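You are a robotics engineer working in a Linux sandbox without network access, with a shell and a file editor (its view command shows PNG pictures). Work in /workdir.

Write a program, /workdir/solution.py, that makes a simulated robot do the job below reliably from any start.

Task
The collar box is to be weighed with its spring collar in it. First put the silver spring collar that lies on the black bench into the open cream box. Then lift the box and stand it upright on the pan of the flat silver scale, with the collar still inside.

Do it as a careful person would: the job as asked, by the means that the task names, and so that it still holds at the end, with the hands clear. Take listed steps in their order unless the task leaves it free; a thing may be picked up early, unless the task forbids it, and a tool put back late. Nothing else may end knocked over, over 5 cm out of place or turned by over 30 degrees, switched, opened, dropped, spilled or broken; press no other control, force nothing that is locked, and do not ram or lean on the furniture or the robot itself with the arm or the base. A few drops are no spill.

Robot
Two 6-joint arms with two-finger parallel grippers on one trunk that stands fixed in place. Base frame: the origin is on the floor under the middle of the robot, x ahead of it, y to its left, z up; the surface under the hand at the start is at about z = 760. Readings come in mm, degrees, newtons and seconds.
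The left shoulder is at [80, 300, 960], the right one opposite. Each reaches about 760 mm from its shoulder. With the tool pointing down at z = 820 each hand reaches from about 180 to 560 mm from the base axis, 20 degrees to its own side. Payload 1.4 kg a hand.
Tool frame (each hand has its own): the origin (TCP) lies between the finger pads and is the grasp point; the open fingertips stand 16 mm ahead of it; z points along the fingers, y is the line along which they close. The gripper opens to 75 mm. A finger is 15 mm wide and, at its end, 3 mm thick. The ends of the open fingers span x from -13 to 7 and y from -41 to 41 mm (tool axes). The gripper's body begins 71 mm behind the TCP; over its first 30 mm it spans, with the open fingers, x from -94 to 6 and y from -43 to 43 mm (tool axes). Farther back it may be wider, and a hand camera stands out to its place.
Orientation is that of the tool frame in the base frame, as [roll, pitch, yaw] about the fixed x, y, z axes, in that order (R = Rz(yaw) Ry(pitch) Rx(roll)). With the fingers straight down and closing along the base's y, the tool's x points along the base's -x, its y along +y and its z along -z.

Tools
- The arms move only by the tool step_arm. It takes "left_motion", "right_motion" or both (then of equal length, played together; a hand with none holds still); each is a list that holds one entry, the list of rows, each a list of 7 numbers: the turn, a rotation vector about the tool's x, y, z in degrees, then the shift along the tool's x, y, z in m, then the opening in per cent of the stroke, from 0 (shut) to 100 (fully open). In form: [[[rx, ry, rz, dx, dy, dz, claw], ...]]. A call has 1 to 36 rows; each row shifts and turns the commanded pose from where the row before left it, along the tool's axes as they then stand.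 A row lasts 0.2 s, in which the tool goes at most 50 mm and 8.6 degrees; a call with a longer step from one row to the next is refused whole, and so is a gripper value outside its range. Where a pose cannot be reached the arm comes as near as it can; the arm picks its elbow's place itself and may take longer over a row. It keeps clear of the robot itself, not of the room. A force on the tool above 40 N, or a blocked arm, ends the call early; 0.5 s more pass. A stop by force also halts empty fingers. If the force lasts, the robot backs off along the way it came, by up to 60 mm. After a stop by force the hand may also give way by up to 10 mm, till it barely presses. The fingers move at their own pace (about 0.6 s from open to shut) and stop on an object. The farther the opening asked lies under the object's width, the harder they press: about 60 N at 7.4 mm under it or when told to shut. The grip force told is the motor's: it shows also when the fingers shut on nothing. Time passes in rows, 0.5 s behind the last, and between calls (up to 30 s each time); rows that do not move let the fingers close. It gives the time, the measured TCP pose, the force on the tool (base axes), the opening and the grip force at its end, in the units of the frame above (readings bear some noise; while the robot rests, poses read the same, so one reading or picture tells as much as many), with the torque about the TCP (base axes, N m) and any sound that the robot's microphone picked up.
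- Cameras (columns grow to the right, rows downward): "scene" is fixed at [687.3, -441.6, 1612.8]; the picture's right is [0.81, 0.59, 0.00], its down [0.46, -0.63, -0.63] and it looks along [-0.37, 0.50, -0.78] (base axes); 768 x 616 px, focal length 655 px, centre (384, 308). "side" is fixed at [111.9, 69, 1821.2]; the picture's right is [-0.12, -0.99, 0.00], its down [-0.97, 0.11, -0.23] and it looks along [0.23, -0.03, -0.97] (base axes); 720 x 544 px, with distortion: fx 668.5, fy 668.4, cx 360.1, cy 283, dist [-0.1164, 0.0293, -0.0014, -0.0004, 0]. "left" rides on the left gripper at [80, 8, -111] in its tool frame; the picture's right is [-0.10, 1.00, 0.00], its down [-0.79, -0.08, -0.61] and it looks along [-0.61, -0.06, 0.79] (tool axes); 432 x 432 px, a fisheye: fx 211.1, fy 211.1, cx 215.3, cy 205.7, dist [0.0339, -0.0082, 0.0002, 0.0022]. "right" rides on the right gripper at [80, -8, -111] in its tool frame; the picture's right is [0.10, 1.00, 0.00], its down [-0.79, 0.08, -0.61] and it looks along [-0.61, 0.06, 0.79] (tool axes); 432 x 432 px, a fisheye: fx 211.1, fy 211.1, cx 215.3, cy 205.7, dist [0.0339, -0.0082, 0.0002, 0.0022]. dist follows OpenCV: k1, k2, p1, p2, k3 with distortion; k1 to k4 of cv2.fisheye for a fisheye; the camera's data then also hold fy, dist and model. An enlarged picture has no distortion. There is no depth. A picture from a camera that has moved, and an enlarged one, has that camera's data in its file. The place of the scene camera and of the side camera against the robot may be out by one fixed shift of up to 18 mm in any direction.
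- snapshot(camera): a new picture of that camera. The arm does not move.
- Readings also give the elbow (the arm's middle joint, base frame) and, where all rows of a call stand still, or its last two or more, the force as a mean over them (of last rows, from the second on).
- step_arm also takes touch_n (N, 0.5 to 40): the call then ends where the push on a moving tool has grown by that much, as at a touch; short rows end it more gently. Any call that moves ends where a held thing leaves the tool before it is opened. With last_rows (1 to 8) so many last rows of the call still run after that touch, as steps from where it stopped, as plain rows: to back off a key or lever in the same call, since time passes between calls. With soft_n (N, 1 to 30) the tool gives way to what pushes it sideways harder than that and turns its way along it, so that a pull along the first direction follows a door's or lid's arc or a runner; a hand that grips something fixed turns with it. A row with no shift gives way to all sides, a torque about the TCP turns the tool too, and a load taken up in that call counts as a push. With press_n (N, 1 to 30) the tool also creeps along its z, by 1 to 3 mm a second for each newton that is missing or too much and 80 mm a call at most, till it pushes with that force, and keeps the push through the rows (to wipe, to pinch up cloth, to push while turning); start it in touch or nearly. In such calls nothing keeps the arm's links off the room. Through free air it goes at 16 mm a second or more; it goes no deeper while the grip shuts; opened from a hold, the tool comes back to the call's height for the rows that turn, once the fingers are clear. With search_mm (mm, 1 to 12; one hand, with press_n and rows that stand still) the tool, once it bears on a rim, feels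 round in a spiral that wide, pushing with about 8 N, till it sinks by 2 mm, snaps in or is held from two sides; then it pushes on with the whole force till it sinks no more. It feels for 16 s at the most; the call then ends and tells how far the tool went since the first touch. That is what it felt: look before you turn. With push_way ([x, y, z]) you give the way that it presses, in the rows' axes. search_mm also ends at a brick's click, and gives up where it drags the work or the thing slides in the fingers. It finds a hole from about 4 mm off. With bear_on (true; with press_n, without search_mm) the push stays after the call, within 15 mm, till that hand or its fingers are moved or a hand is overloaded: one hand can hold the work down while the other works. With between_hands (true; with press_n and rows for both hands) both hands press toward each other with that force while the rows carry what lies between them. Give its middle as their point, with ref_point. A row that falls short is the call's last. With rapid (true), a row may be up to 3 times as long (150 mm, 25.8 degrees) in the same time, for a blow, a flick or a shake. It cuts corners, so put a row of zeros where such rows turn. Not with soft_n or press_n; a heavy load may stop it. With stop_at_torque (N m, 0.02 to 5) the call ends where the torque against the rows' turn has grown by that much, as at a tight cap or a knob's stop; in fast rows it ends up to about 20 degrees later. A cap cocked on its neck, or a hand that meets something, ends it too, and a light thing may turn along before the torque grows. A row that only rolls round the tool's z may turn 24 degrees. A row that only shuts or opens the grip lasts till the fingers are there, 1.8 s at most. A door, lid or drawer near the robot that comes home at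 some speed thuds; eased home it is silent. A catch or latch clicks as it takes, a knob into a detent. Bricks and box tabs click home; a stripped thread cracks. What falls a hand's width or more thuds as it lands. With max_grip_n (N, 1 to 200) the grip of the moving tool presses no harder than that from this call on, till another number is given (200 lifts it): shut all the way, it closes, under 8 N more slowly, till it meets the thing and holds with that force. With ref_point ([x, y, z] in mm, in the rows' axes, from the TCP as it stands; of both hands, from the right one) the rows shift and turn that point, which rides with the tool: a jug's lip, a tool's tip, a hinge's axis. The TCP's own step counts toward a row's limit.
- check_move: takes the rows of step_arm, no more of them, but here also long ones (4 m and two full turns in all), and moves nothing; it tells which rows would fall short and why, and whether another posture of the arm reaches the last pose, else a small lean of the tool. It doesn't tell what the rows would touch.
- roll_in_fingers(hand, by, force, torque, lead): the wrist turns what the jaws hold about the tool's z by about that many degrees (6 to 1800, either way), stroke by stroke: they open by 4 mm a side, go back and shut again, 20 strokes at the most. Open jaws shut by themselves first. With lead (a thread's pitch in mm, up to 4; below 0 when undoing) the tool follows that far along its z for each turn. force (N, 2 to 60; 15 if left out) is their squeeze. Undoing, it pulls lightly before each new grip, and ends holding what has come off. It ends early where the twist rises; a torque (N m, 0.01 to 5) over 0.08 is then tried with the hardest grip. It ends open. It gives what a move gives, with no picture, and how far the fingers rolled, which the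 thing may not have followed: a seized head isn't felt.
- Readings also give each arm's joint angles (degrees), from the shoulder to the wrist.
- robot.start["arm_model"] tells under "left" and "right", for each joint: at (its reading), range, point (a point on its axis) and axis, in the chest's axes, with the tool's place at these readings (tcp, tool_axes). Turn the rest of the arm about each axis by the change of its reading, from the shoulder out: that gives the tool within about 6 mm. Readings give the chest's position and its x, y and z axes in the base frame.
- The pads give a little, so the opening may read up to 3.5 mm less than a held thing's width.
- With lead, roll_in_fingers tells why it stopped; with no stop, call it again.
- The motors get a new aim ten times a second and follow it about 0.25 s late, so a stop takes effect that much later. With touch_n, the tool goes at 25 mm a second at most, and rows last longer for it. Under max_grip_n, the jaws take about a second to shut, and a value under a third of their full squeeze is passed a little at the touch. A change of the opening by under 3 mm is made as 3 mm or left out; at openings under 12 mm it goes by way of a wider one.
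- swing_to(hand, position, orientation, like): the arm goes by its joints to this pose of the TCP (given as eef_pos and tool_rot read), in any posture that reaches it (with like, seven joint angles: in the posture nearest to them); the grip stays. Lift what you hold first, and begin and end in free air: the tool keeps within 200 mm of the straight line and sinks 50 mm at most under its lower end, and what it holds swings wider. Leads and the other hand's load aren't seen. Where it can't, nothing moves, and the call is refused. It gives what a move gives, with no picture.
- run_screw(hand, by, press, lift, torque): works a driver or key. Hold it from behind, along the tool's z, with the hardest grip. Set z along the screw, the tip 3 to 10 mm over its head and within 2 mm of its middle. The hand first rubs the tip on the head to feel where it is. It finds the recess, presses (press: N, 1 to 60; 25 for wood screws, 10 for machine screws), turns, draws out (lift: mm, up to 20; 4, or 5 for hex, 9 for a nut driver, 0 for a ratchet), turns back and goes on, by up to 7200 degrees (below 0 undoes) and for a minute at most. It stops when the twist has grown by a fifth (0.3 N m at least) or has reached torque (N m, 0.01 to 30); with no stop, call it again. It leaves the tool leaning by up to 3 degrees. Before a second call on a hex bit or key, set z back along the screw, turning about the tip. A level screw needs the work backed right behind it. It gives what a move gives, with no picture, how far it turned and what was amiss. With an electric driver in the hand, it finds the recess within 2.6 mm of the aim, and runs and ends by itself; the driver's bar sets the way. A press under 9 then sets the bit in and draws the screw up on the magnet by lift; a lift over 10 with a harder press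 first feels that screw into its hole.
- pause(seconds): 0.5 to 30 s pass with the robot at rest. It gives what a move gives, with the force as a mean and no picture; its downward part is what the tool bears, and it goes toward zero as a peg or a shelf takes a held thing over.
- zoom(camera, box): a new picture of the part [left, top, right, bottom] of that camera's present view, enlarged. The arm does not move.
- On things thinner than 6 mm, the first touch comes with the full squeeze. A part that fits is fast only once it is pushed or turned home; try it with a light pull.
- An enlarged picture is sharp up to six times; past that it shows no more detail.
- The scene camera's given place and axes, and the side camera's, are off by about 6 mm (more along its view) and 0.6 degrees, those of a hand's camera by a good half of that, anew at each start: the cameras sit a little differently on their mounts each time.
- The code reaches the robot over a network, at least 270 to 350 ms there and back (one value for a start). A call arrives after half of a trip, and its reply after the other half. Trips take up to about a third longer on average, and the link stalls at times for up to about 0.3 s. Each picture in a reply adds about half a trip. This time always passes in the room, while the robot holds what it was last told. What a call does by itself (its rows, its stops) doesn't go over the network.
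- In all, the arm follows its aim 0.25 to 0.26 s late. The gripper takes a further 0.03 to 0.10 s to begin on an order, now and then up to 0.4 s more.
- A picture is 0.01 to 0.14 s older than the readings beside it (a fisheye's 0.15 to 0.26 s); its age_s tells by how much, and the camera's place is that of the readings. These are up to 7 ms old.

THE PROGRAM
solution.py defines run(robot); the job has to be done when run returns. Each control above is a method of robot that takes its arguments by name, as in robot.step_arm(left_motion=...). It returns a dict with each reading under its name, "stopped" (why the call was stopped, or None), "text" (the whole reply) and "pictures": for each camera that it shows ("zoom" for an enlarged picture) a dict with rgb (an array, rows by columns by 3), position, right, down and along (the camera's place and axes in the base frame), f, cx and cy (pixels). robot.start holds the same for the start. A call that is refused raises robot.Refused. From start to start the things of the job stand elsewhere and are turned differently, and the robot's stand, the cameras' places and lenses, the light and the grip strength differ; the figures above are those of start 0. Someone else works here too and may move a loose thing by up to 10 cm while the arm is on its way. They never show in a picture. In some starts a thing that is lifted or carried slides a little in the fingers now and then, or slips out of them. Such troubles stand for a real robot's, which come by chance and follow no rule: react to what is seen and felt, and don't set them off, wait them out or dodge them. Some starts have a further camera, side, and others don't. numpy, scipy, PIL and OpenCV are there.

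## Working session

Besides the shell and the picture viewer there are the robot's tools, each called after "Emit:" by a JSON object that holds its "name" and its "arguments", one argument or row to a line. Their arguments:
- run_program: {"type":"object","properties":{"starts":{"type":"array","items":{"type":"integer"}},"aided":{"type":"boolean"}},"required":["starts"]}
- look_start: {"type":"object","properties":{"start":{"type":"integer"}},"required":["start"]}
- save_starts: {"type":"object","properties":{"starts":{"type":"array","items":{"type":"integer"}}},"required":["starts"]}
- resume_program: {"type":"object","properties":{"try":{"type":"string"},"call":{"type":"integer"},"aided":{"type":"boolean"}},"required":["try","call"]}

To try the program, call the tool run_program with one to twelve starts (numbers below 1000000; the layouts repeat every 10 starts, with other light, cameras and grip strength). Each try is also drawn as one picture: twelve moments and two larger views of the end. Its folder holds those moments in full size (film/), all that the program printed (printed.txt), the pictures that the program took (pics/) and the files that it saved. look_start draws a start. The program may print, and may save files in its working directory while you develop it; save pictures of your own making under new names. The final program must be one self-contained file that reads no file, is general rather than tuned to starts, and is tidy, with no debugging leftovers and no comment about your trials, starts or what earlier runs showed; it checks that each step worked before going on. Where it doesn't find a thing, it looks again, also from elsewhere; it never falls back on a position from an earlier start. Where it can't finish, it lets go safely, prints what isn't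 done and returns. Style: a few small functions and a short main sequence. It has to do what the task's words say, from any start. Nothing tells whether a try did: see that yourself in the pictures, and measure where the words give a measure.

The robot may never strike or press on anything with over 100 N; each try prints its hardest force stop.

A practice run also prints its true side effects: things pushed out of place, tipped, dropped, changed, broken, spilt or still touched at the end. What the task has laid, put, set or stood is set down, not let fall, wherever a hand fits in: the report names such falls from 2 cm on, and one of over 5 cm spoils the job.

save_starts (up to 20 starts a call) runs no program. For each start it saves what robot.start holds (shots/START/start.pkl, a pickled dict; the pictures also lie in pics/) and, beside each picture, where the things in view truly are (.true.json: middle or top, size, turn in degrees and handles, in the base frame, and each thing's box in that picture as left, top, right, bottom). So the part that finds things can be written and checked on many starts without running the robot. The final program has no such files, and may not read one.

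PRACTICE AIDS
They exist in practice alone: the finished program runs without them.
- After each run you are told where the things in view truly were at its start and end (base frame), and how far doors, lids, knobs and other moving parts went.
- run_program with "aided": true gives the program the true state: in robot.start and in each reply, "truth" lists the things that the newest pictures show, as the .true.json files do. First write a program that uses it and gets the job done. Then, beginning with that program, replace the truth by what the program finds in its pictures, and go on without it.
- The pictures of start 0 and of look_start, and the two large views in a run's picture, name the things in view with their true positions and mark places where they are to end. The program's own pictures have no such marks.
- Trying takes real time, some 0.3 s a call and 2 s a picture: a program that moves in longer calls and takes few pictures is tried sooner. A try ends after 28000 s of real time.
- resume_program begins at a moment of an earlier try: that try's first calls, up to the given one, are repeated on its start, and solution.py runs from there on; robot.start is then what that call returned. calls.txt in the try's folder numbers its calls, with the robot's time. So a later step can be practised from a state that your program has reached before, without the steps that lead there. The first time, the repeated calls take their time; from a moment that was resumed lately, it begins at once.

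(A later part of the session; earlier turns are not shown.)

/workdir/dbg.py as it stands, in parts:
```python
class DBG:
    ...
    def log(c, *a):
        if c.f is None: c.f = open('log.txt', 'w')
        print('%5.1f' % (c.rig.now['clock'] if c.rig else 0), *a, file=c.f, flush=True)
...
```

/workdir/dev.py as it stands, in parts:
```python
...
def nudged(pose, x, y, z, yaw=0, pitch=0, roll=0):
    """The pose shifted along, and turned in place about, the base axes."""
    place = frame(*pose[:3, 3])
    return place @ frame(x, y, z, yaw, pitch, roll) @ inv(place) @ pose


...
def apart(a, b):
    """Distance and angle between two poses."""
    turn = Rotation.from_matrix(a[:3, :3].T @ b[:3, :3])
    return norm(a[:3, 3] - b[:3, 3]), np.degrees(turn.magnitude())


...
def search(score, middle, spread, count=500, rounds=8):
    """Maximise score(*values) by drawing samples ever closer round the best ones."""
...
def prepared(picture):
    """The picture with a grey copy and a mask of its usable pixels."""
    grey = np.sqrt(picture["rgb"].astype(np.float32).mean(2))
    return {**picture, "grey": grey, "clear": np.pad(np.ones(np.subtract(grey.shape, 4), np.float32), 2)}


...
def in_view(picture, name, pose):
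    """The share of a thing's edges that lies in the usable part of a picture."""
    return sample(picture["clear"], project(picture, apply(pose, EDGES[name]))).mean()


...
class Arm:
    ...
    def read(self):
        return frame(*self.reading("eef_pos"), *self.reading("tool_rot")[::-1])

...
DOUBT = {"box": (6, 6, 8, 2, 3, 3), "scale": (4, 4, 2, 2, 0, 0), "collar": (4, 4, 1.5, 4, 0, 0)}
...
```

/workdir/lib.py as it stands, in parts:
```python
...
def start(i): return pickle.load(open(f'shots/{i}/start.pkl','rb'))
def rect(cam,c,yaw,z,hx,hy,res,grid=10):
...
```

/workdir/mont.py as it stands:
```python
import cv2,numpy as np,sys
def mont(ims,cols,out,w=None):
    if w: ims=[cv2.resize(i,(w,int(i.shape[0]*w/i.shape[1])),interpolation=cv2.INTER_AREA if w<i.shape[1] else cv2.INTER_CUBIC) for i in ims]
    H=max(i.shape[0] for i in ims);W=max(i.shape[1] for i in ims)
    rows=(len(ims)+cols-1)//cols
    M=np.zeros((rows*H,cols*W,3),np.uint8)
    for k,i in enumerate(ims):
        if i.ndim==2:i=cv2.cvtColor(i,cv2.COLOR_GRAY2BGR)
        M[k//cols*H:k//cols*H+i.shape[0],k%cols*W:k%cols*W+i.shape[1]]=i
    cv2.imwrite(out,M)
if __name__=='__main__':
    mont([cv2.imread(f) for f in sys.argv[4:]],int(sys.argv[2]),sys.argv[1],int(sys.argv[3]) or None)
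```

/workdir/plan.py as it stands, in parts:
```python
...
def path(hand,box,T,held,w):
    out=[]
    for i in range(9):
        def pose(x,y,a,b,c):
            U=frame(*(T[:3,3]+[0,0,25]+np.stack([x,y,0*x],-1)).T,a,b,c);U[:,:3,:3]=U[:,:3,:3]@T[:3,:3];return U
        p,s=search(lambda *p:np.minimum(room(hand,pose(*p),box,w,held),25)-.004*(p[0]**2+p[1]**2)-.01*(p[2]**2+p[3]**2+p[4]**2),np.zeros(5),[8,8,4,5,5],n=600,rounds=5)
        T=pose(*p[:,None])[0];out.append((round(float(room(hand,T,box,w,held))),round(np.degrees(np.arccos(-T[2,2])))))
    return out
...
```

```bash
cd /workdir && ./sm.py 026; cat runs/026_start*/printed.txt; grep -v '^ *[0-9.]*   \(left\|right\)\| to \|register \[\|pick plan' runs/026_start760/log.txt | cut -c1-150 | head -150
```

```text
026_start10 147.5 | 40.0:Gr60 42.1:NOTE held [-0 -1 -0 | -0.0 0.3 -1.5] 0.70 42.1:drop plan 17.8 50.0:NOTE held [-3 1 1 | -2.2 1.3 2.0] 0.63 68.4:w70/0 77.4:NOTE in box 0.73 86.4:on scale? [65 -234 -1 | 3.8 -0.3 0.3] button 109 104.0:Gl8 141.3:w50/0 147.5:on scale? [19 1 18 | -36.5 0.0 0.0] button 20
026_start100 164.8 | 51.0:Gr60 53.0:NOTE held [-1 0 -3 | -0.8 0.8 1.6] 0.63 53.0:drop plan 18.0 59.5:NOTE held [2 -2 1 | 0.3 -0.3 -1.1] 0.63 73.4:w70/0 82.0:NOTE in box 0.58 107.0:on scale? [66 -233 0 | 3.5 -0.0 -0.1] button 108 121.1:Gl8 156.2:w50/0 164.8:on scale? [19 1 18 | -36.5 0.0 0.0] button 20
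026_start500 161.2 | 56.1:Gr60 58.2:NOTE held [-1 1 -1 | -1.2 0.7 1.2] 0.69 58.2:drop plan 18.0 65.8:NOTE held [-5 -0 2 | 1.7 8.5 0.9] 0.64 65.8:drop plan 16.1 69.6:NOTE held [0 -0 -0 | 1.1 2.3 1.5] 0.67 86.0:w70/0 95.3:NOTE in box 0.79 104.4:on scale? [66 -231 -2 | 3.6 -0.5 0.1] button 106 119.5:Gl8 155.1:w50/0 161.2:on scale? [19 1 18 | -36.6 0.0 0.0] button 20
026_start708 194.9 | 41.8:Gr60 43.9:NOTE held [-2 1 -2 | -1.1 0.3 0.8] 0.68 43.9:drop plan 17.6 51.7:NOTE held [1 -2 1 | -0.7 -0.0 1.2] 0.61 64.9:w70/0 73.5:NOTE in box 0.70 80.7:on scale? [-9 -235 -1 | 6.5 0.1 -0.5] button 100 100.0:Gr8 103.4:w14/1 104.8:Gr12 110.2:NOTE early True [5 -87 157 | -5.4 17.9 20.5] 15 118.9:w50/0 126.8:on scale? [-1 -182 1 | -5.7 -0.4 -0.2] button 31 149.6:Gr9 184.0:w50/0 194.9:on scale? [19 1 18 | -36.5 0.0 0.0] button 20
026_start720 178.9 | 53.3:Gr60 55.3:NOTE held [-2 -0 -1 | -1.7 3.2 1.8] 0.68 55.3:drop plan 17.4 63.0:NOTE held [-6 -1 -1 | 0.4 9.9 4.6] 0.65 63.0:drop plan 15.6 68.1:NOTE held [4 1 3 | -0.8 -0.6 2.1] 0.65 85.0:w70/0 95.0:NOTE in box 0.79 119.3:on scale? [69 -236 2 | 3.5 -0.4 -0.5] button 112 134.9:Gl8 170.6:w50/0 178.9:on scale? [21 10 12 | -36.7 2.9 -0.6] button 29
026_start730 170.1 | 50.0:Gr60 52.0:NOTE held [-1 -1 -2 | 0.6 1.7 -0.7] 0.65 52.0:drop plan 17.8 58.4:NOTE held [-1 0 0 | -0.5 8.7 1.8] 0.63 74.2:w70/0 83.5:NOTE in box 0.69 108.4:on scale? [59 -232 5 | 3.0 0.7 -0.4] button 103 125.9:Gl8 161.8:w50/0 170.1:on scale? [19 1 18 | -36.4 0.0 0.0] button 20
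026_start750 163.0 | 49.6:Gr60 51.6:NOTE held [4 0 -1 | 1.3 0.3 0.9] 0.74 51.6:drop plan 18.0 59.1:NOTE held [-3 -1 -1 | 0.3 0.0 -1.3] 0.72 75.0:w70/0 84.4:NOTE in box 0.75 107.9:on scale? [66 -234 -4 | 4.1 -0.1 0.7] button 109 122.0:Gl8 154.6:w51/0 163.0:on scale? [20 11 17 | -36.4 0.5 0.4] button 29
026_start760 330.0 | 50.0:Gr60 52.1:NOTE held [1 -1 -1 | 1.0 1.7 3.3] 0.71 52.1:drop plan 17.5 60.2:NOTE held [2 1 -1 | -3.3 -1.9 3.1] 0.67 76.9:w70/0 86.0:NOTE in box 0.70 93.4:on scale? [55 -229 7 | 3.5 0.3 0.5] button 100 111.2:Gl9 142.1:NOTE gone scale -1 0.55 169.1:w50/0 178.0:on scale? [70 -226 8 | 4.5 0.4 0.5] button 104 196.2:Gl8 227.5:NOTE gone scale -1 0.51 252.9:w50/0 261.8:on scale? [81 -225 2 | 4.3 -0.2 1.6] button 108 284.1:Gl9 311.6:NOTE gone scale -1 0.48 320.9:w50/0 330.0:on scale? [15 1 25 | -36.6 0.8 0.0] button 18
  8.9       TRUTH collar [459.0, -160.0, 771.0] 142.0 0 759.0
  8.9       TRUTH box [412.0, 56.0, 848.0] -176.0 0 760.0
  8.9 fit 1 box [408 68 760 | 3.0 0.0 0.0] -> [423 59 747 | 3.5 0.0 0.0] 0.72 zoom vis 0.78
  8.9 fit 2 fingers [398 -300 886 | -179.6 0.3 -179.6] -> [397 -303 883 | -179.6 0.3 -179.6] 0.69 hand vis 1.00
  8.9 fit 3 fingers [398 300 887 | 179.4 0.3 179.6] -> [400 300 882 | 179.4 0.3 179.6] 0.74 hand vis 1.00
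  8.9 fit 4 box [424 56 760 | 3.0 0.0 0.0] -> [415 65 765 | 3.5 0.3 0.4] 0.77 zoom vis 0.89
  8.9 fit 5 collar [285 -440 760 | 142.0 0.0 0.0] -> [286 -444 761 | 140.9 0.0 0.0] 0.17 zoom vis 0.99
  8.9 fit 6 collar [352 -515 760 | -42.4 0.0 0.0] -> [348 -516 760 | -41.0 0.0 0.0] 0.13 zoom vis 0.98
  8.9 fit 7 collar [425 -605 760 | 127.3 0.0 0.0] -> [419 -603 759 | 128.0 0.0 0.0] 0.23 zoom vis 0.94
 22.7 fit 8 collar [500 -165 760 | 147.8 0.0 0.0] -> [499 -165 759 | 145.2 0.0 0.0] 0.60 hand vis 0.67
 22.7 fit 9 collar [772 -608 760 | 24.9 0.0 0.0] -> [771 -607 760 | 23.0 0.0 0.0] 0.40 hand vis 0.84
 22.7 fit 10 collar [282 -232 760 | 159.5 0.0 0.0] -> [277 -234 760 | 153.6 0.0 0.0] 0.28 hand vis 0.81
 37.4 fit 11 box [415 65 765 | 3.5 0.3 0.4] -> [413 67 766 | 3.6 0.4 0.6] 0.71 zoom vis 0.78
 37.4 follow box 1 0.79
 37.4 fit 12 collar [502 -170 760 | 140.8 0.0 0.0] -> [500 -170 759 | 141.6 0.0 0.0] 0.65 hand vis 1.00
 52.1       TRUTH collar [448.0, -163.0, 824.0] 141.0 3 810.0
 52.1 fit 13 collar [491 -174 812 | 141.3 -1.3 2.1] -> [491 -173 811 | 142.3 0.4 5.3] 0.71 hand vis 0.86
 52.1 NOTE held [1 -1 -1 | 1.0 1.7 3.3] 0.71
 52.1 drop plan 17.5 [56.  3. -3. 34.  4.] [18. 20. 21. 23. 26. 30. 32. 34. 30. 30.]
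 60.2       TRUTH collar [428.0, 60.0, 997.0] -170.0 9 978.0
 60.2       TRUTH scale [346.0, 290.0, 769.0] -90.0 0 760.0
 60.2 register: few 16 1 1
 60.2 fit 14 collar [473 85 991 | -168.7 3.5 -6.8] -> [472 84 990 | -171.8 1.2 -3.8] 0.67 hand vis 0.85
 60.2 NOTE held [2 1 -1 | -3.3 -1.9 3.1] 0.67
 60.2 fit 15 box [415 65 765 | 3.5 0.3 0.4] -> [413 67 767 | 3.4 0.4 0.4] 0.70 zoom vis 0.88
 60.2 fit 16 box [425 55 760 | 3.5 0.0 0.0] -> [415 64 765 | 3.4 0.4 0.3] 0.70 zoom vis 0.88
 60.2 follow box 1 0.74
 60.2 fit 17 box [415 65 765 | 3.5 0.3 0.4] -> [423 68 765 | 3.5 1.2 1.1] 0.62 hand vis 0.57
 60.2 follow box 1 0.80
 60.2 fit 18 box [423 68 765 | 3.5 1.2 1.1] -> [423 68 765 | 3.5 1.2 1.1] 0.62 hand vis 0.57
 86.0       TRUTH collar [437.0, 56.0, 774.0] -175.0 0 763.0
 86.0 register: few 16 5 5
 86.0 fit 19 box [423 68 765 | 3.5 1.2 1.1] -> [418 67 763 | 3.6 0.6 1.0] 0.77 hand vis 0.83
 86.0 fit 20 collar [478 77 766 | -171.2 0.0 0.0] -> [479 77 763 | -177.3 1.7 -6.6] 0.70 hand vis 1.00
 86.0 NOTE in box 0.70
 93.4 fit 21 box [423 68 765 | 3.5 1.2 1.1] -> [415 66 765 | 3.6 0.3 0.5] 0.78 zoom vis 0.90
 93.4 follow box 1 0.82
 93.4 fit 22 scale [361 292 760 | -1.3 0.0 0.0] -> [360 294 759 | 0.1 0.0 0.0] 0.59 zoom vis 0.63
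 93.4 fit 23 scale [502 -407 760 | -46.7 0.0 0.0] -> [502 -403 758 | -46.6 0.0 0.0] 0.32 zoom vis 1.00
 93.4 fit 24 scale [463 -434 760 | -46.7 0.0 0.0] -> [459 -437 760 | -47.0 0.0 0.0] 0.16 zoom vis 1.00
 93.4 on scale? [55 -229 7 | 3.5 0.3 0.5] button 100
 93.4 carry plan right 0 0 -1 10 [-39.  35.  15.  -8.  97.]
 93.4 carry plan right 0 180 -142 -45 [-73. -49.  49.  -2.  19.]
 93.4 carry plan right 180 0 -83 -10 [ 71. -20.  50.   5.   6.]
 93.4 carry plan right 180 180 -19 3 [42. 39. 47.  2. 20.]
 93.4 carry plan left 0 0 38 32 [  0.  20.  19.   1. -40.]
 93.4 carry plan left 0 180 -92 -7 [-96. -28.  35.   8.  83.]
 93.4 carry plan left 180 0 -13 1 [ 6. -9. 29.  4. 80.]
 93.4 carry plan left 180 180 38 22 [  1.  27.  19.   1. -40.]
105.0 fit 25 box [415 66 765 | 3.6 0.3 0.5] -> [414 66 766 | 3.4 0.5 0.3] 0.56 zoom vis 0.52
105.0 follow box 1 0.76
105.0 fit 26 box [415 66 765 | 3.6 0.3 0.5] -> [424 70 762 | 3.3 -0.0 2.1] 0.67 hand vis 0.75
105.0 follow box 1 0.75
105.0 fit 27 box [424 70 762 | 3.3 -0.0 2.1] -> [423 70 762 | 3.2 0.0 2.0] 0.67 hand vis 0.75
115.8       TRUTH collar [436.0, 70.0, 820.0] -175.0 3 806.0
115.8       TRUTH box [410.0, 69.0, 894.0] -177.0 3 800.0
115.8 fit 28 box [423 71 816 | 3.1 0.2 0.4] -> [414 79 809 | 3.2 1.1 2.9] 0.51 zoom vis 0.47
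115.8 grip [6 89 147 | 2.8 20.8 -8.1]
115.8 fit 29 scale [360 294 759 | 0.1 0.0 0.0] -> [360 294 759 | -0.0 0.0 0.0] 0.68 zoom vis 0.76
115.8 follow scale 1 0.76
115.8       TRUTH box [411.0, 69.0, 894.0] -177.0 3 800.0
115.8 fit 30 scale [360 294 759 | 0.1 0.0 0.0] -> [359 295 760 | -0.4 0.0 0.0] 0.65 hand vis 0.44
115.8 follow scale 1 0.98
121.0       TRUTH collar [434.0, 106.0, 836.0] 176.0 2 823.0
121.0       TRUTH box [408.0, 115.0, 910.0] 174.0 2 816.0
121.0       TRUTH scale [346.0, 290.0, 769.0] -90.0 0 760.0
121.0 fit 31 box [413 122 821 | -6.8 -0.1 -0.6] -> [413 119 824 | -7.0 -0.1 -1.2] 0.42 zoom vis 0.41
121.0 fit 32 box [413 122 821 | -6.8 -0.1 -0.6] -> [413 119 824 | -6.8 -0.1 -1.1] 0.42 zoom vis 0.41
121.0 grip [6 89 147 | 2.8 20.8 -8.1]
121.0 fit 33 scale [360 294 759 | 0.1 0.0 0.0] -> [359 294 759 | 0.0 0.0 0.0] 0.65 zoom vis 0.77
121.0 fit 34 scale [359 293 760 | -1.2 0.0 0.0] -> [358 295 760 | 0.0 0.0 0.0] 0.64 zoom vis 0.76
121.0 fit 35 scale [398 296 760 | 1.4 0.0 0.0] -> [395 295 760 | -0.2 0.0 0.0] 0.35 zoom vis 0.84
121.0 fit 36 scale [326 296 760 | -1.2 0.0 0.0] -> [332 296 763 | 0.2 0.0 0.0] 0.36 zoom vis 0.71
121.0 follow scale 1 0.72
121.0       TRUTH collar [434.0, 107.0, 836.0] 176.0 2 823.0
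121.0 fit 37 scale [360 294 759 | 0.1 0.0 0.0] -> [360 296 758 | -0.3 0.0 0.0] 0.45 hand vis 0.26
121.0 follow scale 1 0.95
126.2       TRUTH collar [425.0, 160.0, 838.0] 166.0 2 823.0
126.2       TRUTH box [399.0, 173.0, 911.0] 164.0 2 816.0
126.2 fit 38 box [406 183 823 | -16.7 -0.8 0.0] -> [405 179 828 | -16.6 -1.6 -0.6] 0.51 zoom vis 0.36
126.2 grip [7 92 143 | 2.4 20.1 -7.4]
126.2 fit 39 scale [360 294 759 | 0.1 0.0 0.0] -> [360 294 759 | 0.4 0.0 0.0] 0.56 zoom vis 0.64
126.2 fit 40 scale [362 293 760 | -1.2 0.0 0.0] -> [359 295 759 | 0.3 0.0 0.0] 0.56 zoom vis 0.64
126.2 fit 41 scale [362 356 760 | -1.2 0.0 0.0] -> [367 358 760 | -1.2 0.0 0.0] 0.20 zoom vis 1.00
126.2 fit 42 scale [329 296 760 | -1.2 0.0 0.0] -> [333 296 762 | 0.0 0.0 0.0] 0.32 zoom vis 0.61
126.2 follow scale 1 0.68
126.2 fit 43 scale [360 294 759 | 0.1 0.0 0.0] -> [360 296 758 | -0.2 0.0 0.0] 0.38 hand vis 0.22
126.2 follow scale 1 0.93
131.6       TRUTH collar [454.0, 217.0, 827.0] 155.0 1 815.0
131.6       TRUTH box [432.0, 233.0, 901.0] 154.0 1 810.0
131.6 fit 44 box [436 238 820 | -27.1 -0.3 -0.4] -> [437 238 814 | -27.3 0.5 -0.9] 0.37 zoom vis 0.33
131.6 fit 45 box [436 238 820 | -27.1 -0.3 -0.4] -> [440 252 821 | -19.2 -0.9 3.3] 0.44 zoom vis 0.33
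131.6 grip [7 92 143 | 2.4 20.1 -7.4]
131.6 fit 46 scale [360 294 759 | 0.1 0.0 0.0] -> [360 295 759 | 0.4 0.0 0.0] 0.53 zoom vis 0.56
131.6 fit 47 scale [362 293 760 | -1.2 0.0 0.0] -> [359 295 760 | 0.3 0.0 0.0] 0.52 zoom vis 0.56
131.6 fit 48 scale [362 338 760 | -1.2 0.0 0.0] -> [366 331 763 | 0.4 0.0 0.0] 0.21 zoom vis 0.76
131.6 fit 49 scale [329 296 760 | -1.2 0.0 0.0] -> [333 296 761 | 0.2 0.0 0.0] 0.29 zoom vis 0.52
131.6 follow scale 1 0.69
131.6 fit 50 scale [360 294 759 | 0.1 0.0 0.0] -> [360 295 759 | 0.4 0.0 0.0] 0.19 hand vis 0.12
131.6 fit 51 scale [488 347 760 | 65.4 0.0 0.0] -> [484 347 760 | 65.2 0.0 0.0] 0.06 hand vis 0.40
131.6 fit 52 scale [359 296 760 | 1.4 0.0 0.0] -> [359 295 760 | 0.6 0.0 0.0] 0.19 hand vis 0.12
131.6 fit 53 scale [488 284 760 | -9.2 0.0 0.0] -> [490 283 759 | -9.6 0.0 0.0] 0.17 hand vis 0.30
131.6 follow scale 0 0.74
136.6       TRUTH collar [438.0, 241.0, 823.0] 151.0 0 811.0
136.6       TRUTH box [417.0, 258.0, 897.0] 149.0 1 807.0
136.6       TRUTH scale [346.0, 290.0, 769.0] -90.0 0 760.0
136.6 fit 54 box [422 266 817 | -31.4 0.0 -0.1] -> [420 267 816 | -31.4 -0.1 0.3] 0.44 zoom vis 0.37
136.6 fit 55 box [422 266 817 | -31.4 0.0 -0.1] -> [420 267 816 | -31.5 -0.1 0.4] 0.44 zoom vis 0.37
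136.6 grip [7 92 143 | 2.4 20.1 -7.4]
136.6 fit 56 scale [360 294 759 | 0.1 0.0 0.0] -> [360 295 759 | 0.1 0.0 0.0] 0.47 zoom vis 0.53
136.6 fit 57 scale [362 293 760 | -1.2 0.0 0.0] -> [359 295 760 | 0.0 0.0 0.0] 0.47 zoom vis 0.53
136.6 fit 58 scale [329 296 760 | -1.2 0.0 0.0] -> [333 296 761 | -0.3 0.0 0.0] 0.31 zoom vis 0.50
136.6 fit 59 scale [362 338 760 | -1.2 0.0 0.0] -> [366 334 761 | -2.0 0.0 0.0] 0.14 zoom vis 0.72
136.6 follow scale 1 0.64
136.6 fit 60 scale [360 294 759 | 0.1 0.0 0.0] -> [360 296 758 | -0.1 0.0 0.0] 0.20 hand vis 0.11
136.6 fit 61 scale [488 287 760 | -9.2 0.0 0.0] -> [488 288 761 | -6.7 0.0 0.0] 0.15 hand vis 0.30
136.6 fit 62 scale [455 293 760 | -9.2 0.0 0.0] -> [455 293 760 | -6.6 0.0 0.0] 0.15 hand vis 0.26
136.6 fit 63 scale [353 299 760 | -3.9 0.0 0.0] -> [357 299 760 | -2.3 0.0 0.0] 0.19 hand vis 0.10
136.6 follow scale 0 0.85
142.1       TRUTH collar [397.0, 269.0, 823.0] 145.0 1 811.0
142.1       TRUTH box [378.0, 288.0, 897.0] 144.0 1 806.0
142.1 fit 64 box [382 296 818 | -36.8 -0.0 -0.4] -> [379 298 817 | -35.9 -0.1 0.4] 0.52 zoom vis 0.46
142.1 grip [12 93 143 | 1.8 20.0 -8.3]
142.1 fit 65 scale [360 294 759 | 0.1 0.0 0.0] -> [360 296 759 | 1.0 0.0 0.0] 0.34 zoom vis 0.39
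142.1 fit 66 scale [362 296 760 | -1.2 0.0 0.0] -> [359 296 760 | 0.9 0.0 0.0] 0.34 zoom vis 0.39
142.1 fit 67 scale [362 338 760 | -1.2 0.0 0.0] -> [368 345 760 | 0.2 0.0 0.0] 0.16 zoom vis 0.68
142.1 fit 68 scale [359 371 760 | 6.8 0.0 0.0] -> [355 366 760 | 7.6 0.0 0.0] 0.12 zoom vis 0.73
142.1 NOTE gone scale -1 0.55
142.1 fit 69 scale [360 294 759 | 0.1 0.0 0.0] -> [359 296 758 | -0.1 0.0 0.0] 0.16 hand vis 0.10
142.1 fit 70 scale [479 389 760 | -33.2 0.0 0.0] -> [476 388 759 | -30.6 0.0 0.0] 0.10 hand vis 0.60
142.1 fit 71 scale [488 287 760 | -9.2 0.0 0.0] -> [489 286 760 | -10.3 0.0 0.0] 0.14 hand vis 0.31
142.1 fit 72 scale [446 251 760 | -35.9 0.0 0.0] -> [446 252 760 | -36.4 0.0 0.0] 0.08 hand vis 0.21
142.1 follow scale 0 0.73
148.9       TRUTH collar [451.0, 220.0, 822.0] 155.0 0 810.0
148.9       TRUTH box [429.0, 235.0, 896.0] 153.0 0 807.0
148.9 fit 73 box [431 240 817 | -26.4 0.0 0.3] -> [428 243 815 | -27.7 0.5 -0.1] 0.40 zoom vis 0.35
148.9 fit 74 box [431 240 817 | -26.4 0.0 0.3] -> [438 255 812 | -19.7 0.5 3.7] 0.43 zoom vis 0.32
148.9 grip [12 93 143 | 1.8 20.0 -8.3]
153.4       TRUTH collar [451.0, 169.0, 822.0] 165.0 0 810.0
153.4       TRUTH box [428.0, 180.0, 896.0] 163.0 0 807.0
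153.4       TRUTH scale [346.0, 290.0, 769.0] -90.0 0 760.0
153.4 fit 75 box [429 182 818 | -16.4 0.1 0.2] -> [430 188 813 | -17.0 1.1 0.2] 0.51 zoom vis 0.39
153.4 grip [9 88 149 | 2.5 21.0 -8.2]
157.7       TRUTH collar [444.0, 116.0, 827.0] 176.0 1 814.0
157.7       TRUTH box [418.0, 122.0, 901.0] 174.0 1 810.0
157.7 fit 76 box [420 128 818 | -6.5 0.4 0.3] -> [419 131 816 | -7.0 0.9 0.7] 0.42 zoom vis 0.40
157.7 fit 77 box [420 128 818 | -6.5 0.4 0.3] -> [399 135 821 | -8.9 3.0 -0.6] 0.45 zoom vis 0.41
157.7 grip [21 82 148 | 4.6 23.7 -7.5]
161.1       TRUTH collar [475.0, 65.0, 828.0] -173.0 5 810.0
161.1       TRUTH box [444.0, 63.0, 900.0] -175.0 5 797.0
```

```bash
cd /workdir && grep -B7 'NOTE gone' runs/026_start760/log.txt | grep -v register | cut -c1-140; tail -42 runs/026_start760/log.txt | grep -v 'register \[' | cut -c1-140; cd runs/026_start760; python3 ../../mont.py ../../v/a.png 3 600 fit29_scale.jpg fit56_scale.jpg fit65_scale.jpg fit64_box.jpg fit69_scale.jpg fit45_box.jpg
```

```text
142.1       TRUTH box [378.0, 288.0, 897.0] 144.0 1 806.0
142.1 fit 64 box [382 296 818 | -36.8 -0.0 -0.4] -> [379 298 817 | -35.9 -0.1 0.4] 0.52 zoom vis 0.46
142.1 grip [12 93 143 | 1.8 20.0 -8.3]
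142.1 fit 65 scale [360 294 759 | 0.1 0.0 0.0] -> [360 296 759 | 1.0 0.0 0.0] 0.34 zoom vis 0.39
142.1 fit 66 scale [362 296 760 | -1.2 0.0 0.0] -> [359 296 760 | 0.9 0.0 0.0] 0.34 zoom vis 0.39
142.1 fit 67 scale [362 338 760 | -1.2 0.0 0.0] -> [368 345 760 | 0.2 0.0 0.0] 0.16 zoom vis 0.68
142.1 fit 68 scale [359 371 760 | 6.8 0.0 0.0] -> [355 366 760 | 7.6 0.0 0.0] 0.12 zoom vis 0.73
142.1 NOTE gone scale -1 0.55
--
227.5       TRUTH box [372.0, 285.0, 900.0] 144.0 1 808.0
227.5 fit 119 box [377 294 820 | -36.6 -0.1 -0.3] -> [375 293 819 | -36.7 -0.5 -0.0] 0.48 zoom vis 0.42
227.5 grip [9 93 139 | 2.6 19.7 -7.7]
227.5 fit 120 scale [360 294 759 | 0.1 0.0 0.0] -> [360 295 759 | 0.7 0.0 0.0] 0.31 zoom vis 0.38
227.5 fit 121 scale [362 296 760 | -1.2 0.0 0.0] -> [359 296 760 | 0.6 0.0 0.0] 0.31 zoom vis 0.38
227.5 fit 122 scale [362 362 760 | 1.4 0.0 0.0] -> [366 366 761 | 1.3 0.0 0.0] 0.13 zoom vis 0.71
227.5 fit 123 scale [236 278 760 | 46.8 0.0 0.0] -> [235 277 760 | 47.8 0.0 0.0] 0.11 zoom vis 0.57
227.5 NOTE gone scale -1 0.51
--
311.6       TRUTH box [370.0, 280.0, 899.0] 137.0 3 802.0
311.6 fit 166 box [379 297 818 | -36.5 0.1 0.2] -> [370 285 819 | -42.6 -0.4 -2.8] 0.51 zoom vis 0.44
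311.6 grip [12 93 140 | 1.8 19.3 -8.1]
311.6 fit 167 scale [360 294 759 | 0.1 0.0 0.0] -> [360 295 759 | 0.3 0.0 0.0] 0.29 zoom vis 0.39
311.6 fit 168 scale [362 290 760 | -1.2 0.0 0.0] -> [359 295 759 | -0.1 0.0 0.0] 0.29 zoom vis 0.39
311.6 fit 169 scale [362 338 760 | -1.2 0.0 0.0] -> [363 334 760 | -4.9 0.0 0.0] 0.16 zoom vis 0.66
311.6 fit 170 scale [359 371 760 | 6.8 0.0 0.0] -> [356 374 759 | 7.7 0.0 0.0] 0.11 zoom vis 0.73
311.6 NOTE gone scale -1 0.48
304.3 fit 161 scale [329 296 760 | -1.2 0.0 0.0] -> [333 296 761 | -0.2 0.0 0.0] 0.29 zoom vis 0.53
304.3 follow scale 1 0.69
304.3 fit 162 scale [360 294 759 | 0.1 0.0 0.0] -> [360 295 759 | 0.4 0.0 0.0] 0.19 hand vis 0.11
304.3 fit 163 scale [488 281 760 | -14.6 0.0 0.0] -> [489 283 760 | -10.6 0.0 0.0] 0.16 hand vis 0.29
304.3 fit 164 scale [305 422 760 | -22.6 0.0 0.0] -> [306 422 760 | -23.4 0.0 0.0] 0.02 hand vis 0.12
304.3 fit 165 scale [362 290 760 | 4.1 0.0 0.0] -> [361 292 760 | 2.8 0.0 0.0] 0.18 hand vis 0.12
304.3 follow scale 0 0.77
304.3 to [445 351 953 | -39.8 19.8 -11.2]
310.4   left 8 [452 353 952 | -39.9 19.8 -10.9] F [ 6.  2. -2.] w 8.7 59.7  
311.6   left 1 [446 352 954 | -39.9 19.7 -11.0] F [ 4.  1. -2.] w 8.7 60.1  
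311.6       TRUTH collar [384.0, 255.0, 826.0] 139.0 3 811.0
311.6       TRUTH box [370.0, 280.0, 899.0] 137.0 3 802.0
311.6 fit 166 box [379 297 818 | -36.5 0.1 0.2] -> [370 285 819 | -42.6 -0.4 -2.8] 0.51 zoom vis 0.44
311.6 grip [12 93 140 | 1.8 19.3 -8.1]
311.6 fit 167 scale [360 294 759 | 0.1 0.0 0.0] -> [360 295 759 | 0.3 0.0 0.0] 0.29 zoom vis 0.39
311.6 fit 168 scale [362 290 760 | -1.2 0.0 0.0] -> [359 295 759 | -0.1 0.0 0.0] 0.29 zoom vis 0.39
311.6 fit 169 scale [362 338 760 | -1.2 0.0 0.0] -> [363 334 760 | -4.9 0.0 0.0] 0.16 zoom vis 0.66
311.6 fit 170 scale [359 371 760 | 6.8 0.0 0.0] -> [356 374 759 | 7.7 0.0 0.0] 0.11 zoom vis 0.73
311.6 NOTE gone scale -1 0.48
311.6 fit 171 scale [360 294 759 | 0.1 0.0 0.0] -> [360 295 759 | 0.5 0.0 0.0] 0.26 hand vis 0.15
311.6 follow scale 1 0.84
311.6 to [443 364 927 | -34.7 19.3 -8.1]
316.1   left 4 [441 360 929 | -34.7 20.3 -9.3] F [ 8.  2. -0.] w 8.7 60.0  
317.2   left 1 [441 364 928 | -34.8 19.3 -8.1] F [-2. -0. -3.] w 8.7 60.1  
319.1   left 5 [442 365 927 | -34.2 19.5 -7.8] F [-1. -2.  6.] w 8.7 59.8  
320.9   left 3 [444 365 916 | -34.0 18.9 -8.4] F [0. 0. 1.] w 49.9 0.1  
323.6   left 8 [446 366 1004 | -34.6 19.4 -7.8] F [-5. -1. -3.] w 49.9 0.1  
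323.6 to [124 665 1030 | 80.0 9.1 0.5]
330.0   left 27 [125 664 1029 | 79.3 9.6 0.0] F [-0. -7. -5.] w 49.9 0.1  
330.0       TRUTH collar [390.0, 267.0, 792.0] 146.0 0 781.0
330.0       TRUTH box [372.0, 286.0, 866.0] 144.0 0 778.0
330.0 fit 172 box [379 295 777 | -36.4 0.0 0.0] -> [375 295 784 | -36.5 0.8 0.0] 0.60 zoom vis 0.55
330.0 follow box 1 0.80
330.0 fit 173 scale [360 294 759 | 0.1 0.0 0.0] -> [366 295 760 | -0.5 0.0 0.0] 0.20 zoom vis 0.11
330.0 fit 174 scale [230 320 760 | 4.1 0.0 0.0] -> [228 319 759 | 0.3 0.0 0.0] 0.17 zoom vis 0.67
330.0 fit 175 scale [326 410 760 | -19.9 0.0 0.0] -> [326 409 760 | -18.7 0.0 0.0] 0.14 zoom vis 0.76
330.0 fit 176 scale [236 278 760 | 46.8 0.0 0.0] -> [235 273 761 | 47.0 0.0 0.0] 0.13 zoom vis 0.57
330.0 follow scale 0 0.84
330.0 on scale? [15 1 25 | -36.6 0.8 0.0] button 18
330.0 end
```

View /workdir/v/a.png

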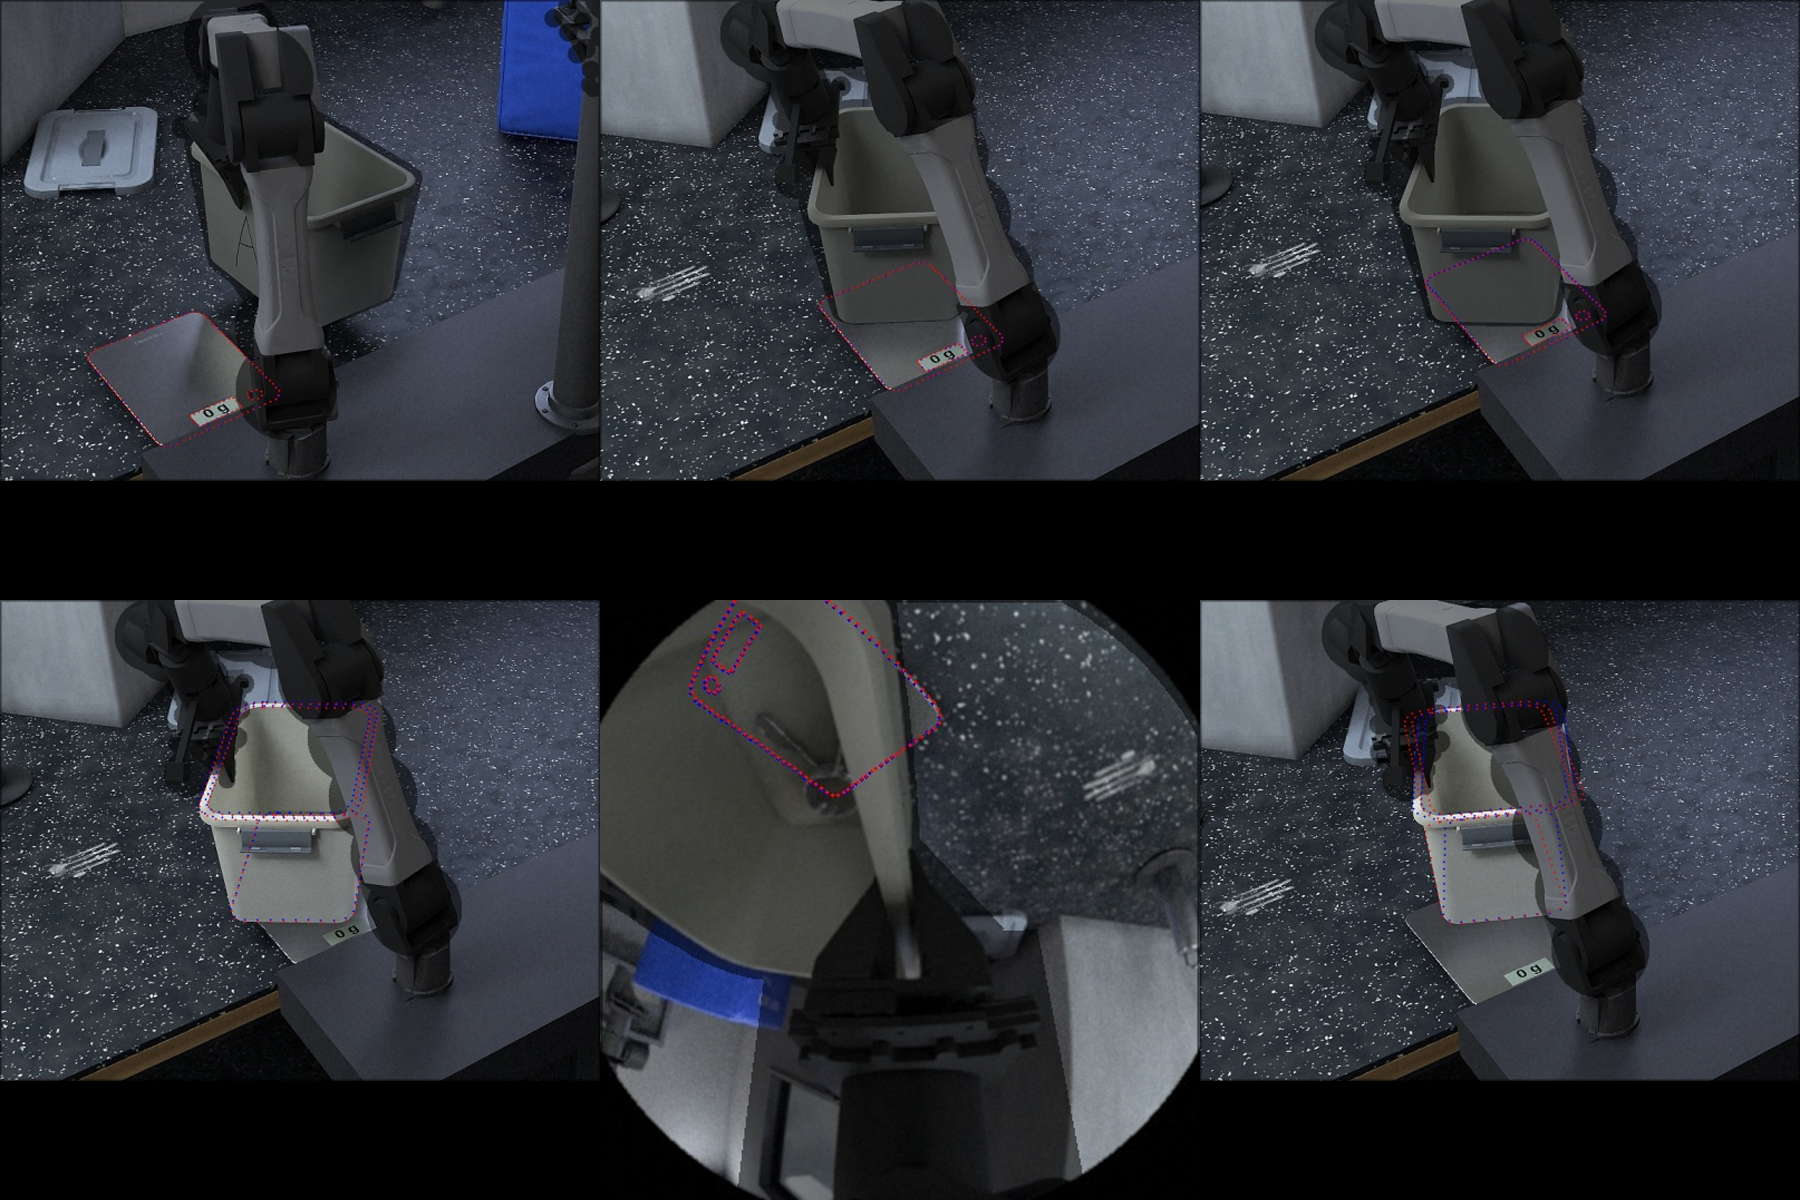

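```bash
cd /workdir && grep -H 'NOTE gone\|NOTE followed' runs/0[12]*/log.txt | cut -c1-110 | tail -40; python3 - <<'E'
from lib import *
rows=[]
for z in (830,860):
    ims=[]
    for k in (760,730,720,708):
        cam=start(k)['pictures']['scene']
        im=rect(cam,(50,0),90,z,550,300,2,50)
        cv2.putText(im,f'{k} z{z}',(5,20),0,.7,(0,255,255),2); ims.append(np.clip(im*1.6,0,255).astype(np.uint8))
    rows.append(np.vstack(ims))
cv2.imwrite('v/a.png',np.hstack(rows))
E
```

```text
runs/011_start112/log.txt: 46.9 NOTE followed box [-78 -38 -0 | -9.9 0.0 -0.1]
runs/011_start113/log.txt: 93.5 NOTE followed box [31 83 -2 | 10.2 0.3 0.0]
runs/011_start114/log.txt: 99.4 NOTE followed scale [47 -78 -1 | -9.9 0.0 0.0]
runs/011_start116/log.txt:112.0 NOTE followed scale [-60 -40 0 | 0.2 0.0 0.0]
runs/012_start122/log.txt:103.9 NOTE gone scale -1 0.25
runs/012_start122/log.txt:103.9 NOTE gone scale -1 0.23
runs/012_start122/log.txt:126.9 NOTE gone scale -1 0.28
runs/013_start138/log.txt: 49.1 NOTE gone box -1 0.14
runs/013_start138/log.txt: 49.1 NOTE gone box -1 0.48
runs/013_start138/log.txt:137.8 NOTE followed scale [40 -58 -0 | -9.9 0.0 0.0]
runs/013_start139/log.txt: 28.1 NOTE followed box [-69 -50 1 | -10.0 -0.0 0.0]
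runs/014_start149/log.txt: 28.5 NOTE followed box [69 50 1 | -10.0 -0.1 0.2]
runs/016_start288/log.txt:119.2 NOTE gone scale -1 0.17
runs/016_start288/log.txt:133.8 NOTE followed scale [13 68 1 | -8.6 0.0 0.0]
runs/023_start500/log.txt:184.5 NOTE followed box [49 54 24 | 86.5 -1.6 3.8]
runs/023_start500/log.txt:200.7 NOTE followed box [43 60 19 | 80.3 -4.6 5.2]
runs/023_start500/log.txt:216.9 NOTE followed box [48 54 21 | 86.5 -1.3 3.4]
runs/023_start500/log.txt:232.9 NOTE followed box [51 58 22 | 86.1 -2.2 5.0]
runs/023_start500/log.txt:249.1 NOTE followed box [49 57 22 | 86.3 -2.1 5.3]
runs/023_start500/log.txt:265.3 NOTE followed box [50 56 22 | 86.4 -1.7 5.1]
runs/023_start500/log.txt:281.0 NOTE followed box [51 55 23 | 86.6 -1.5 6.1]
runs/023_start500/log.txt:296.8 NOTE followed box [50 57 22 | 86.4 -2.0 5.6]
runs/023_start500/log.txt:313.8 NOTE followed box [49 55 22 | 86.4 -1.7 5.1]
runs/023_start500/log.txt:329.8 NOTE followed box [51 54 23 | 86.7 -1.4 6.4]
runs/023_start500/log.txt:346.7 NOTE followed box [50 57 22 | 85.1 -2.0 5.9]
runs/026_start760/log.txt:142.1 NOTE gone scale -1 0.55
runs/026_start760/log.txt:227.5 NOTE gone scale -1 0.51
runs/026_start760/log.txt:311.6 NOTE gone scale -1 0.48
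```

View /workdir/v/a.png

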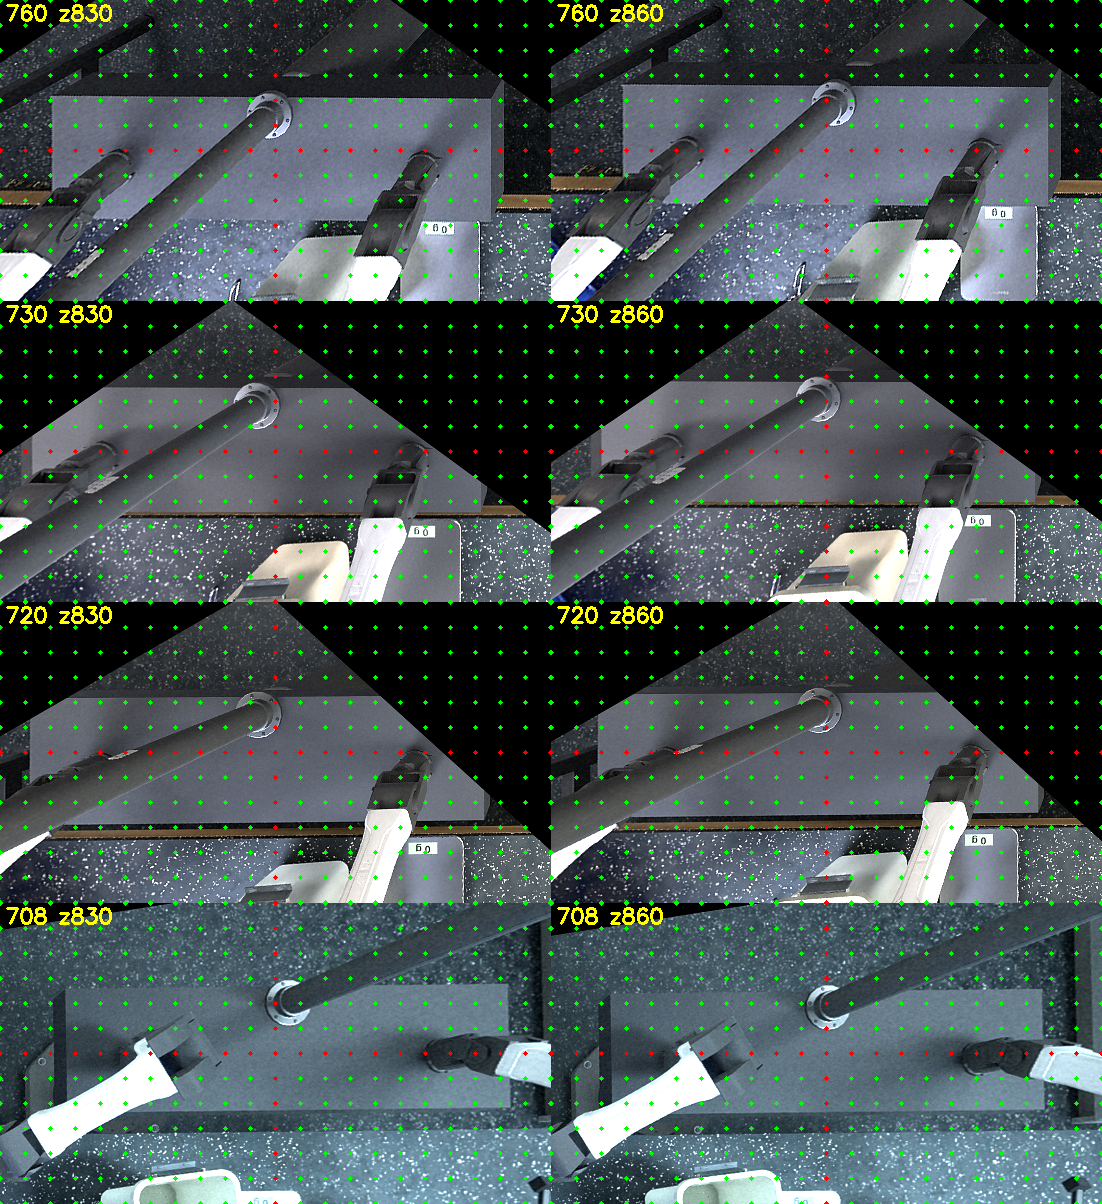

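```bash
cd /workdir && python3 - <<'E'
import glob,re,numpy as np,collections
R=collections.defaultdict(list)
for f in glob.glob('runs/01[4-9]_*/log.txt')+glob.glob('runs/02*/log.txt'):
    cam=None
    for l in open(f):
        m=re.search(r' fit \d+ (\w+) .* (hand|zoom) vis',l)
        if m: cam=m[2]
        m=re.search(r'(?:follow|NOTE gone) (\w+) (-?\d) (\S+)',l)
        if m and m[2]!='0': R[m[1],cam].append((float(m[3]),f.split('/')[1]))
for k,v in R.items():
    v.sort(); a=np.array([x[0] for x in v])
    print(k,len(v),np.percentile(a,[1,5,25,50]).round(2),v[:12])
E
```

```text
('box', 'zoom') 173 [0.7  0.73 0.77 0.81] [(0.67, '026_start10'), (0.69, '017_start20'), (0.7, '018_start20'), (0.71, '026_start750'), (0.72, '017_start10'), (0.72, '023_start500'), (0.73, '014_start148'), (0.73, '017_start118'), (0.73, '018_start13'), (0.73, '020_start101'), (0.73, '023_start500'), (0.73, '023_start500')]
('box', 'hand') 101 [0.71 0.73 0.79 0.81] [(0.7, '017_start20'), (0.71, '016_start288'), (0.72, '017_start20'), (0.72, '020_start499'), (0.73, '017_start288'), (0.73, '023_start555'), (0.74, '018_start20'), (0.75, '016_start288'), (0.75, '026_start760'), (0.75, '026_start760'), (0.75, '026_start760'), (0.77, '014_start148')]
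('scale', 'zoom') 242 [0.53 0.66 0.79 0.87] [(0.17, '016_start288'), (0.48, '026_start760'), (0.51, '026_start760'), (0.55, '026_start760'), (0.59, '018_start288'), (0.6, '016_start288'), (0.6, '017_start288'), (0.61, '018_start5'), (0.62, '016_start288'), (0.63, '020_start455'), (0.63, '026_start730'), (0.64, '026_start760')]
('scale', 'hand') 139 [0.6  0.67 0.84 0.92] [(0.58, '017_start309'), (0.6, '017_start309'), (0.6, '020_start499'), (0.63, '020_start499'), (0.64, '014_start142'), (0.64, '023_start555'), (0.67, '020_start455'), (0.67, '023_start555'), (0.7, '014_start142'), (0.7, '020_start455'), (0.7, '020_start499'), (0.71, '017_start20')]
```

```bash
cd /workdir && cat > t/gone.py <<'E'
import os;os.environ['OMP_NUM_THREADS']='1';os.environ['OPENBLAS_NUM_THREADS']='1'
import sys; sys.path.insert(0,'/workdir')
import glob,re,pickle,numpy as np,dev
from dev import *
class D:
    fit=log=staticmethod(lambda *a:0)
dev.DBG=D
jobs=[]
for f in glob.glob('runs/01[6-9]_*/log.txt')+glob.glob('runs/02*/log.txt'):
    L=open(f).read().split('\n'); first=None
    for l in L:
        m=re.search(r' fit (\d+) scale .* (hand|zoom) vis (\S+)',l)
        if m and first is None: first=m
        elif not m:
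            if first and re.search('follow scale 1',l) and float(first[3])<.6: jobs.append((f[:-7]+'fit%02d.pkl'%int(first[1]),first[2]))
            first=None
def job(a):
    k,(f,cam)=a
    name,pics,known,found,_=pickle.load(open(f,'rb'))
    p=pics[0]; p={**prepared(p),'clear':p['clear'].astype(np.float32)}
    r=np.random.default_rng(k); d=r.uniform(0,6.28); m=r.uniform(35,100)
    wrong=nudged(found,m*np.cos(d),m*np.sin(d),0,r.uniform(-10,10))
    pose,match=fit(p,'scale',wrong,DOUBT['scale']); share=in_view(p,'scale',pose)
    ag=match*(.4+.6*share)/max(share,.01)
    true=fit(p,'scale',found,DOUBT['scale'])[1]
    return share,ag,match,true,apart(pose,found)[0]
if __name__=='__main__':
    import multiprocessing as mp
    print(len(jobs))
    with mp.Pool(2) as pool: R=np.array(pool.map(job,list(enumerate(jobs*2))))
    R=R[(R[:,0]>=.12)&(R[:,4]>15)]
    print(len(R),np.percentile(R[:,1],[50,75,90,95,99]).round(2))
    for t in (.35,.4,.45,.5,.55): print(t,'above',(R[:,1]>t).mean().round(3),'and not re-found',((R[:,1]>t)&(R[:,3]<np.maximum(R[:,2]+.15,.45))).mean().round(3))
E
time python3 t/gone.py
```

```text
249
409 [0.17 0.27 0.38 0.44 0.54]
0.35 above 0.144 and not re-found 0.059
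0.4 above 0.093 and not re-found 0.039
0.45 above 0.044 and not re-found 0.017
0.5 above 0.02 and not re-found 0.007
0.55 above 0.007 and not re-found 0.002
real	1m56.675s
user	2m39.905s
sys	1m5.434s
```

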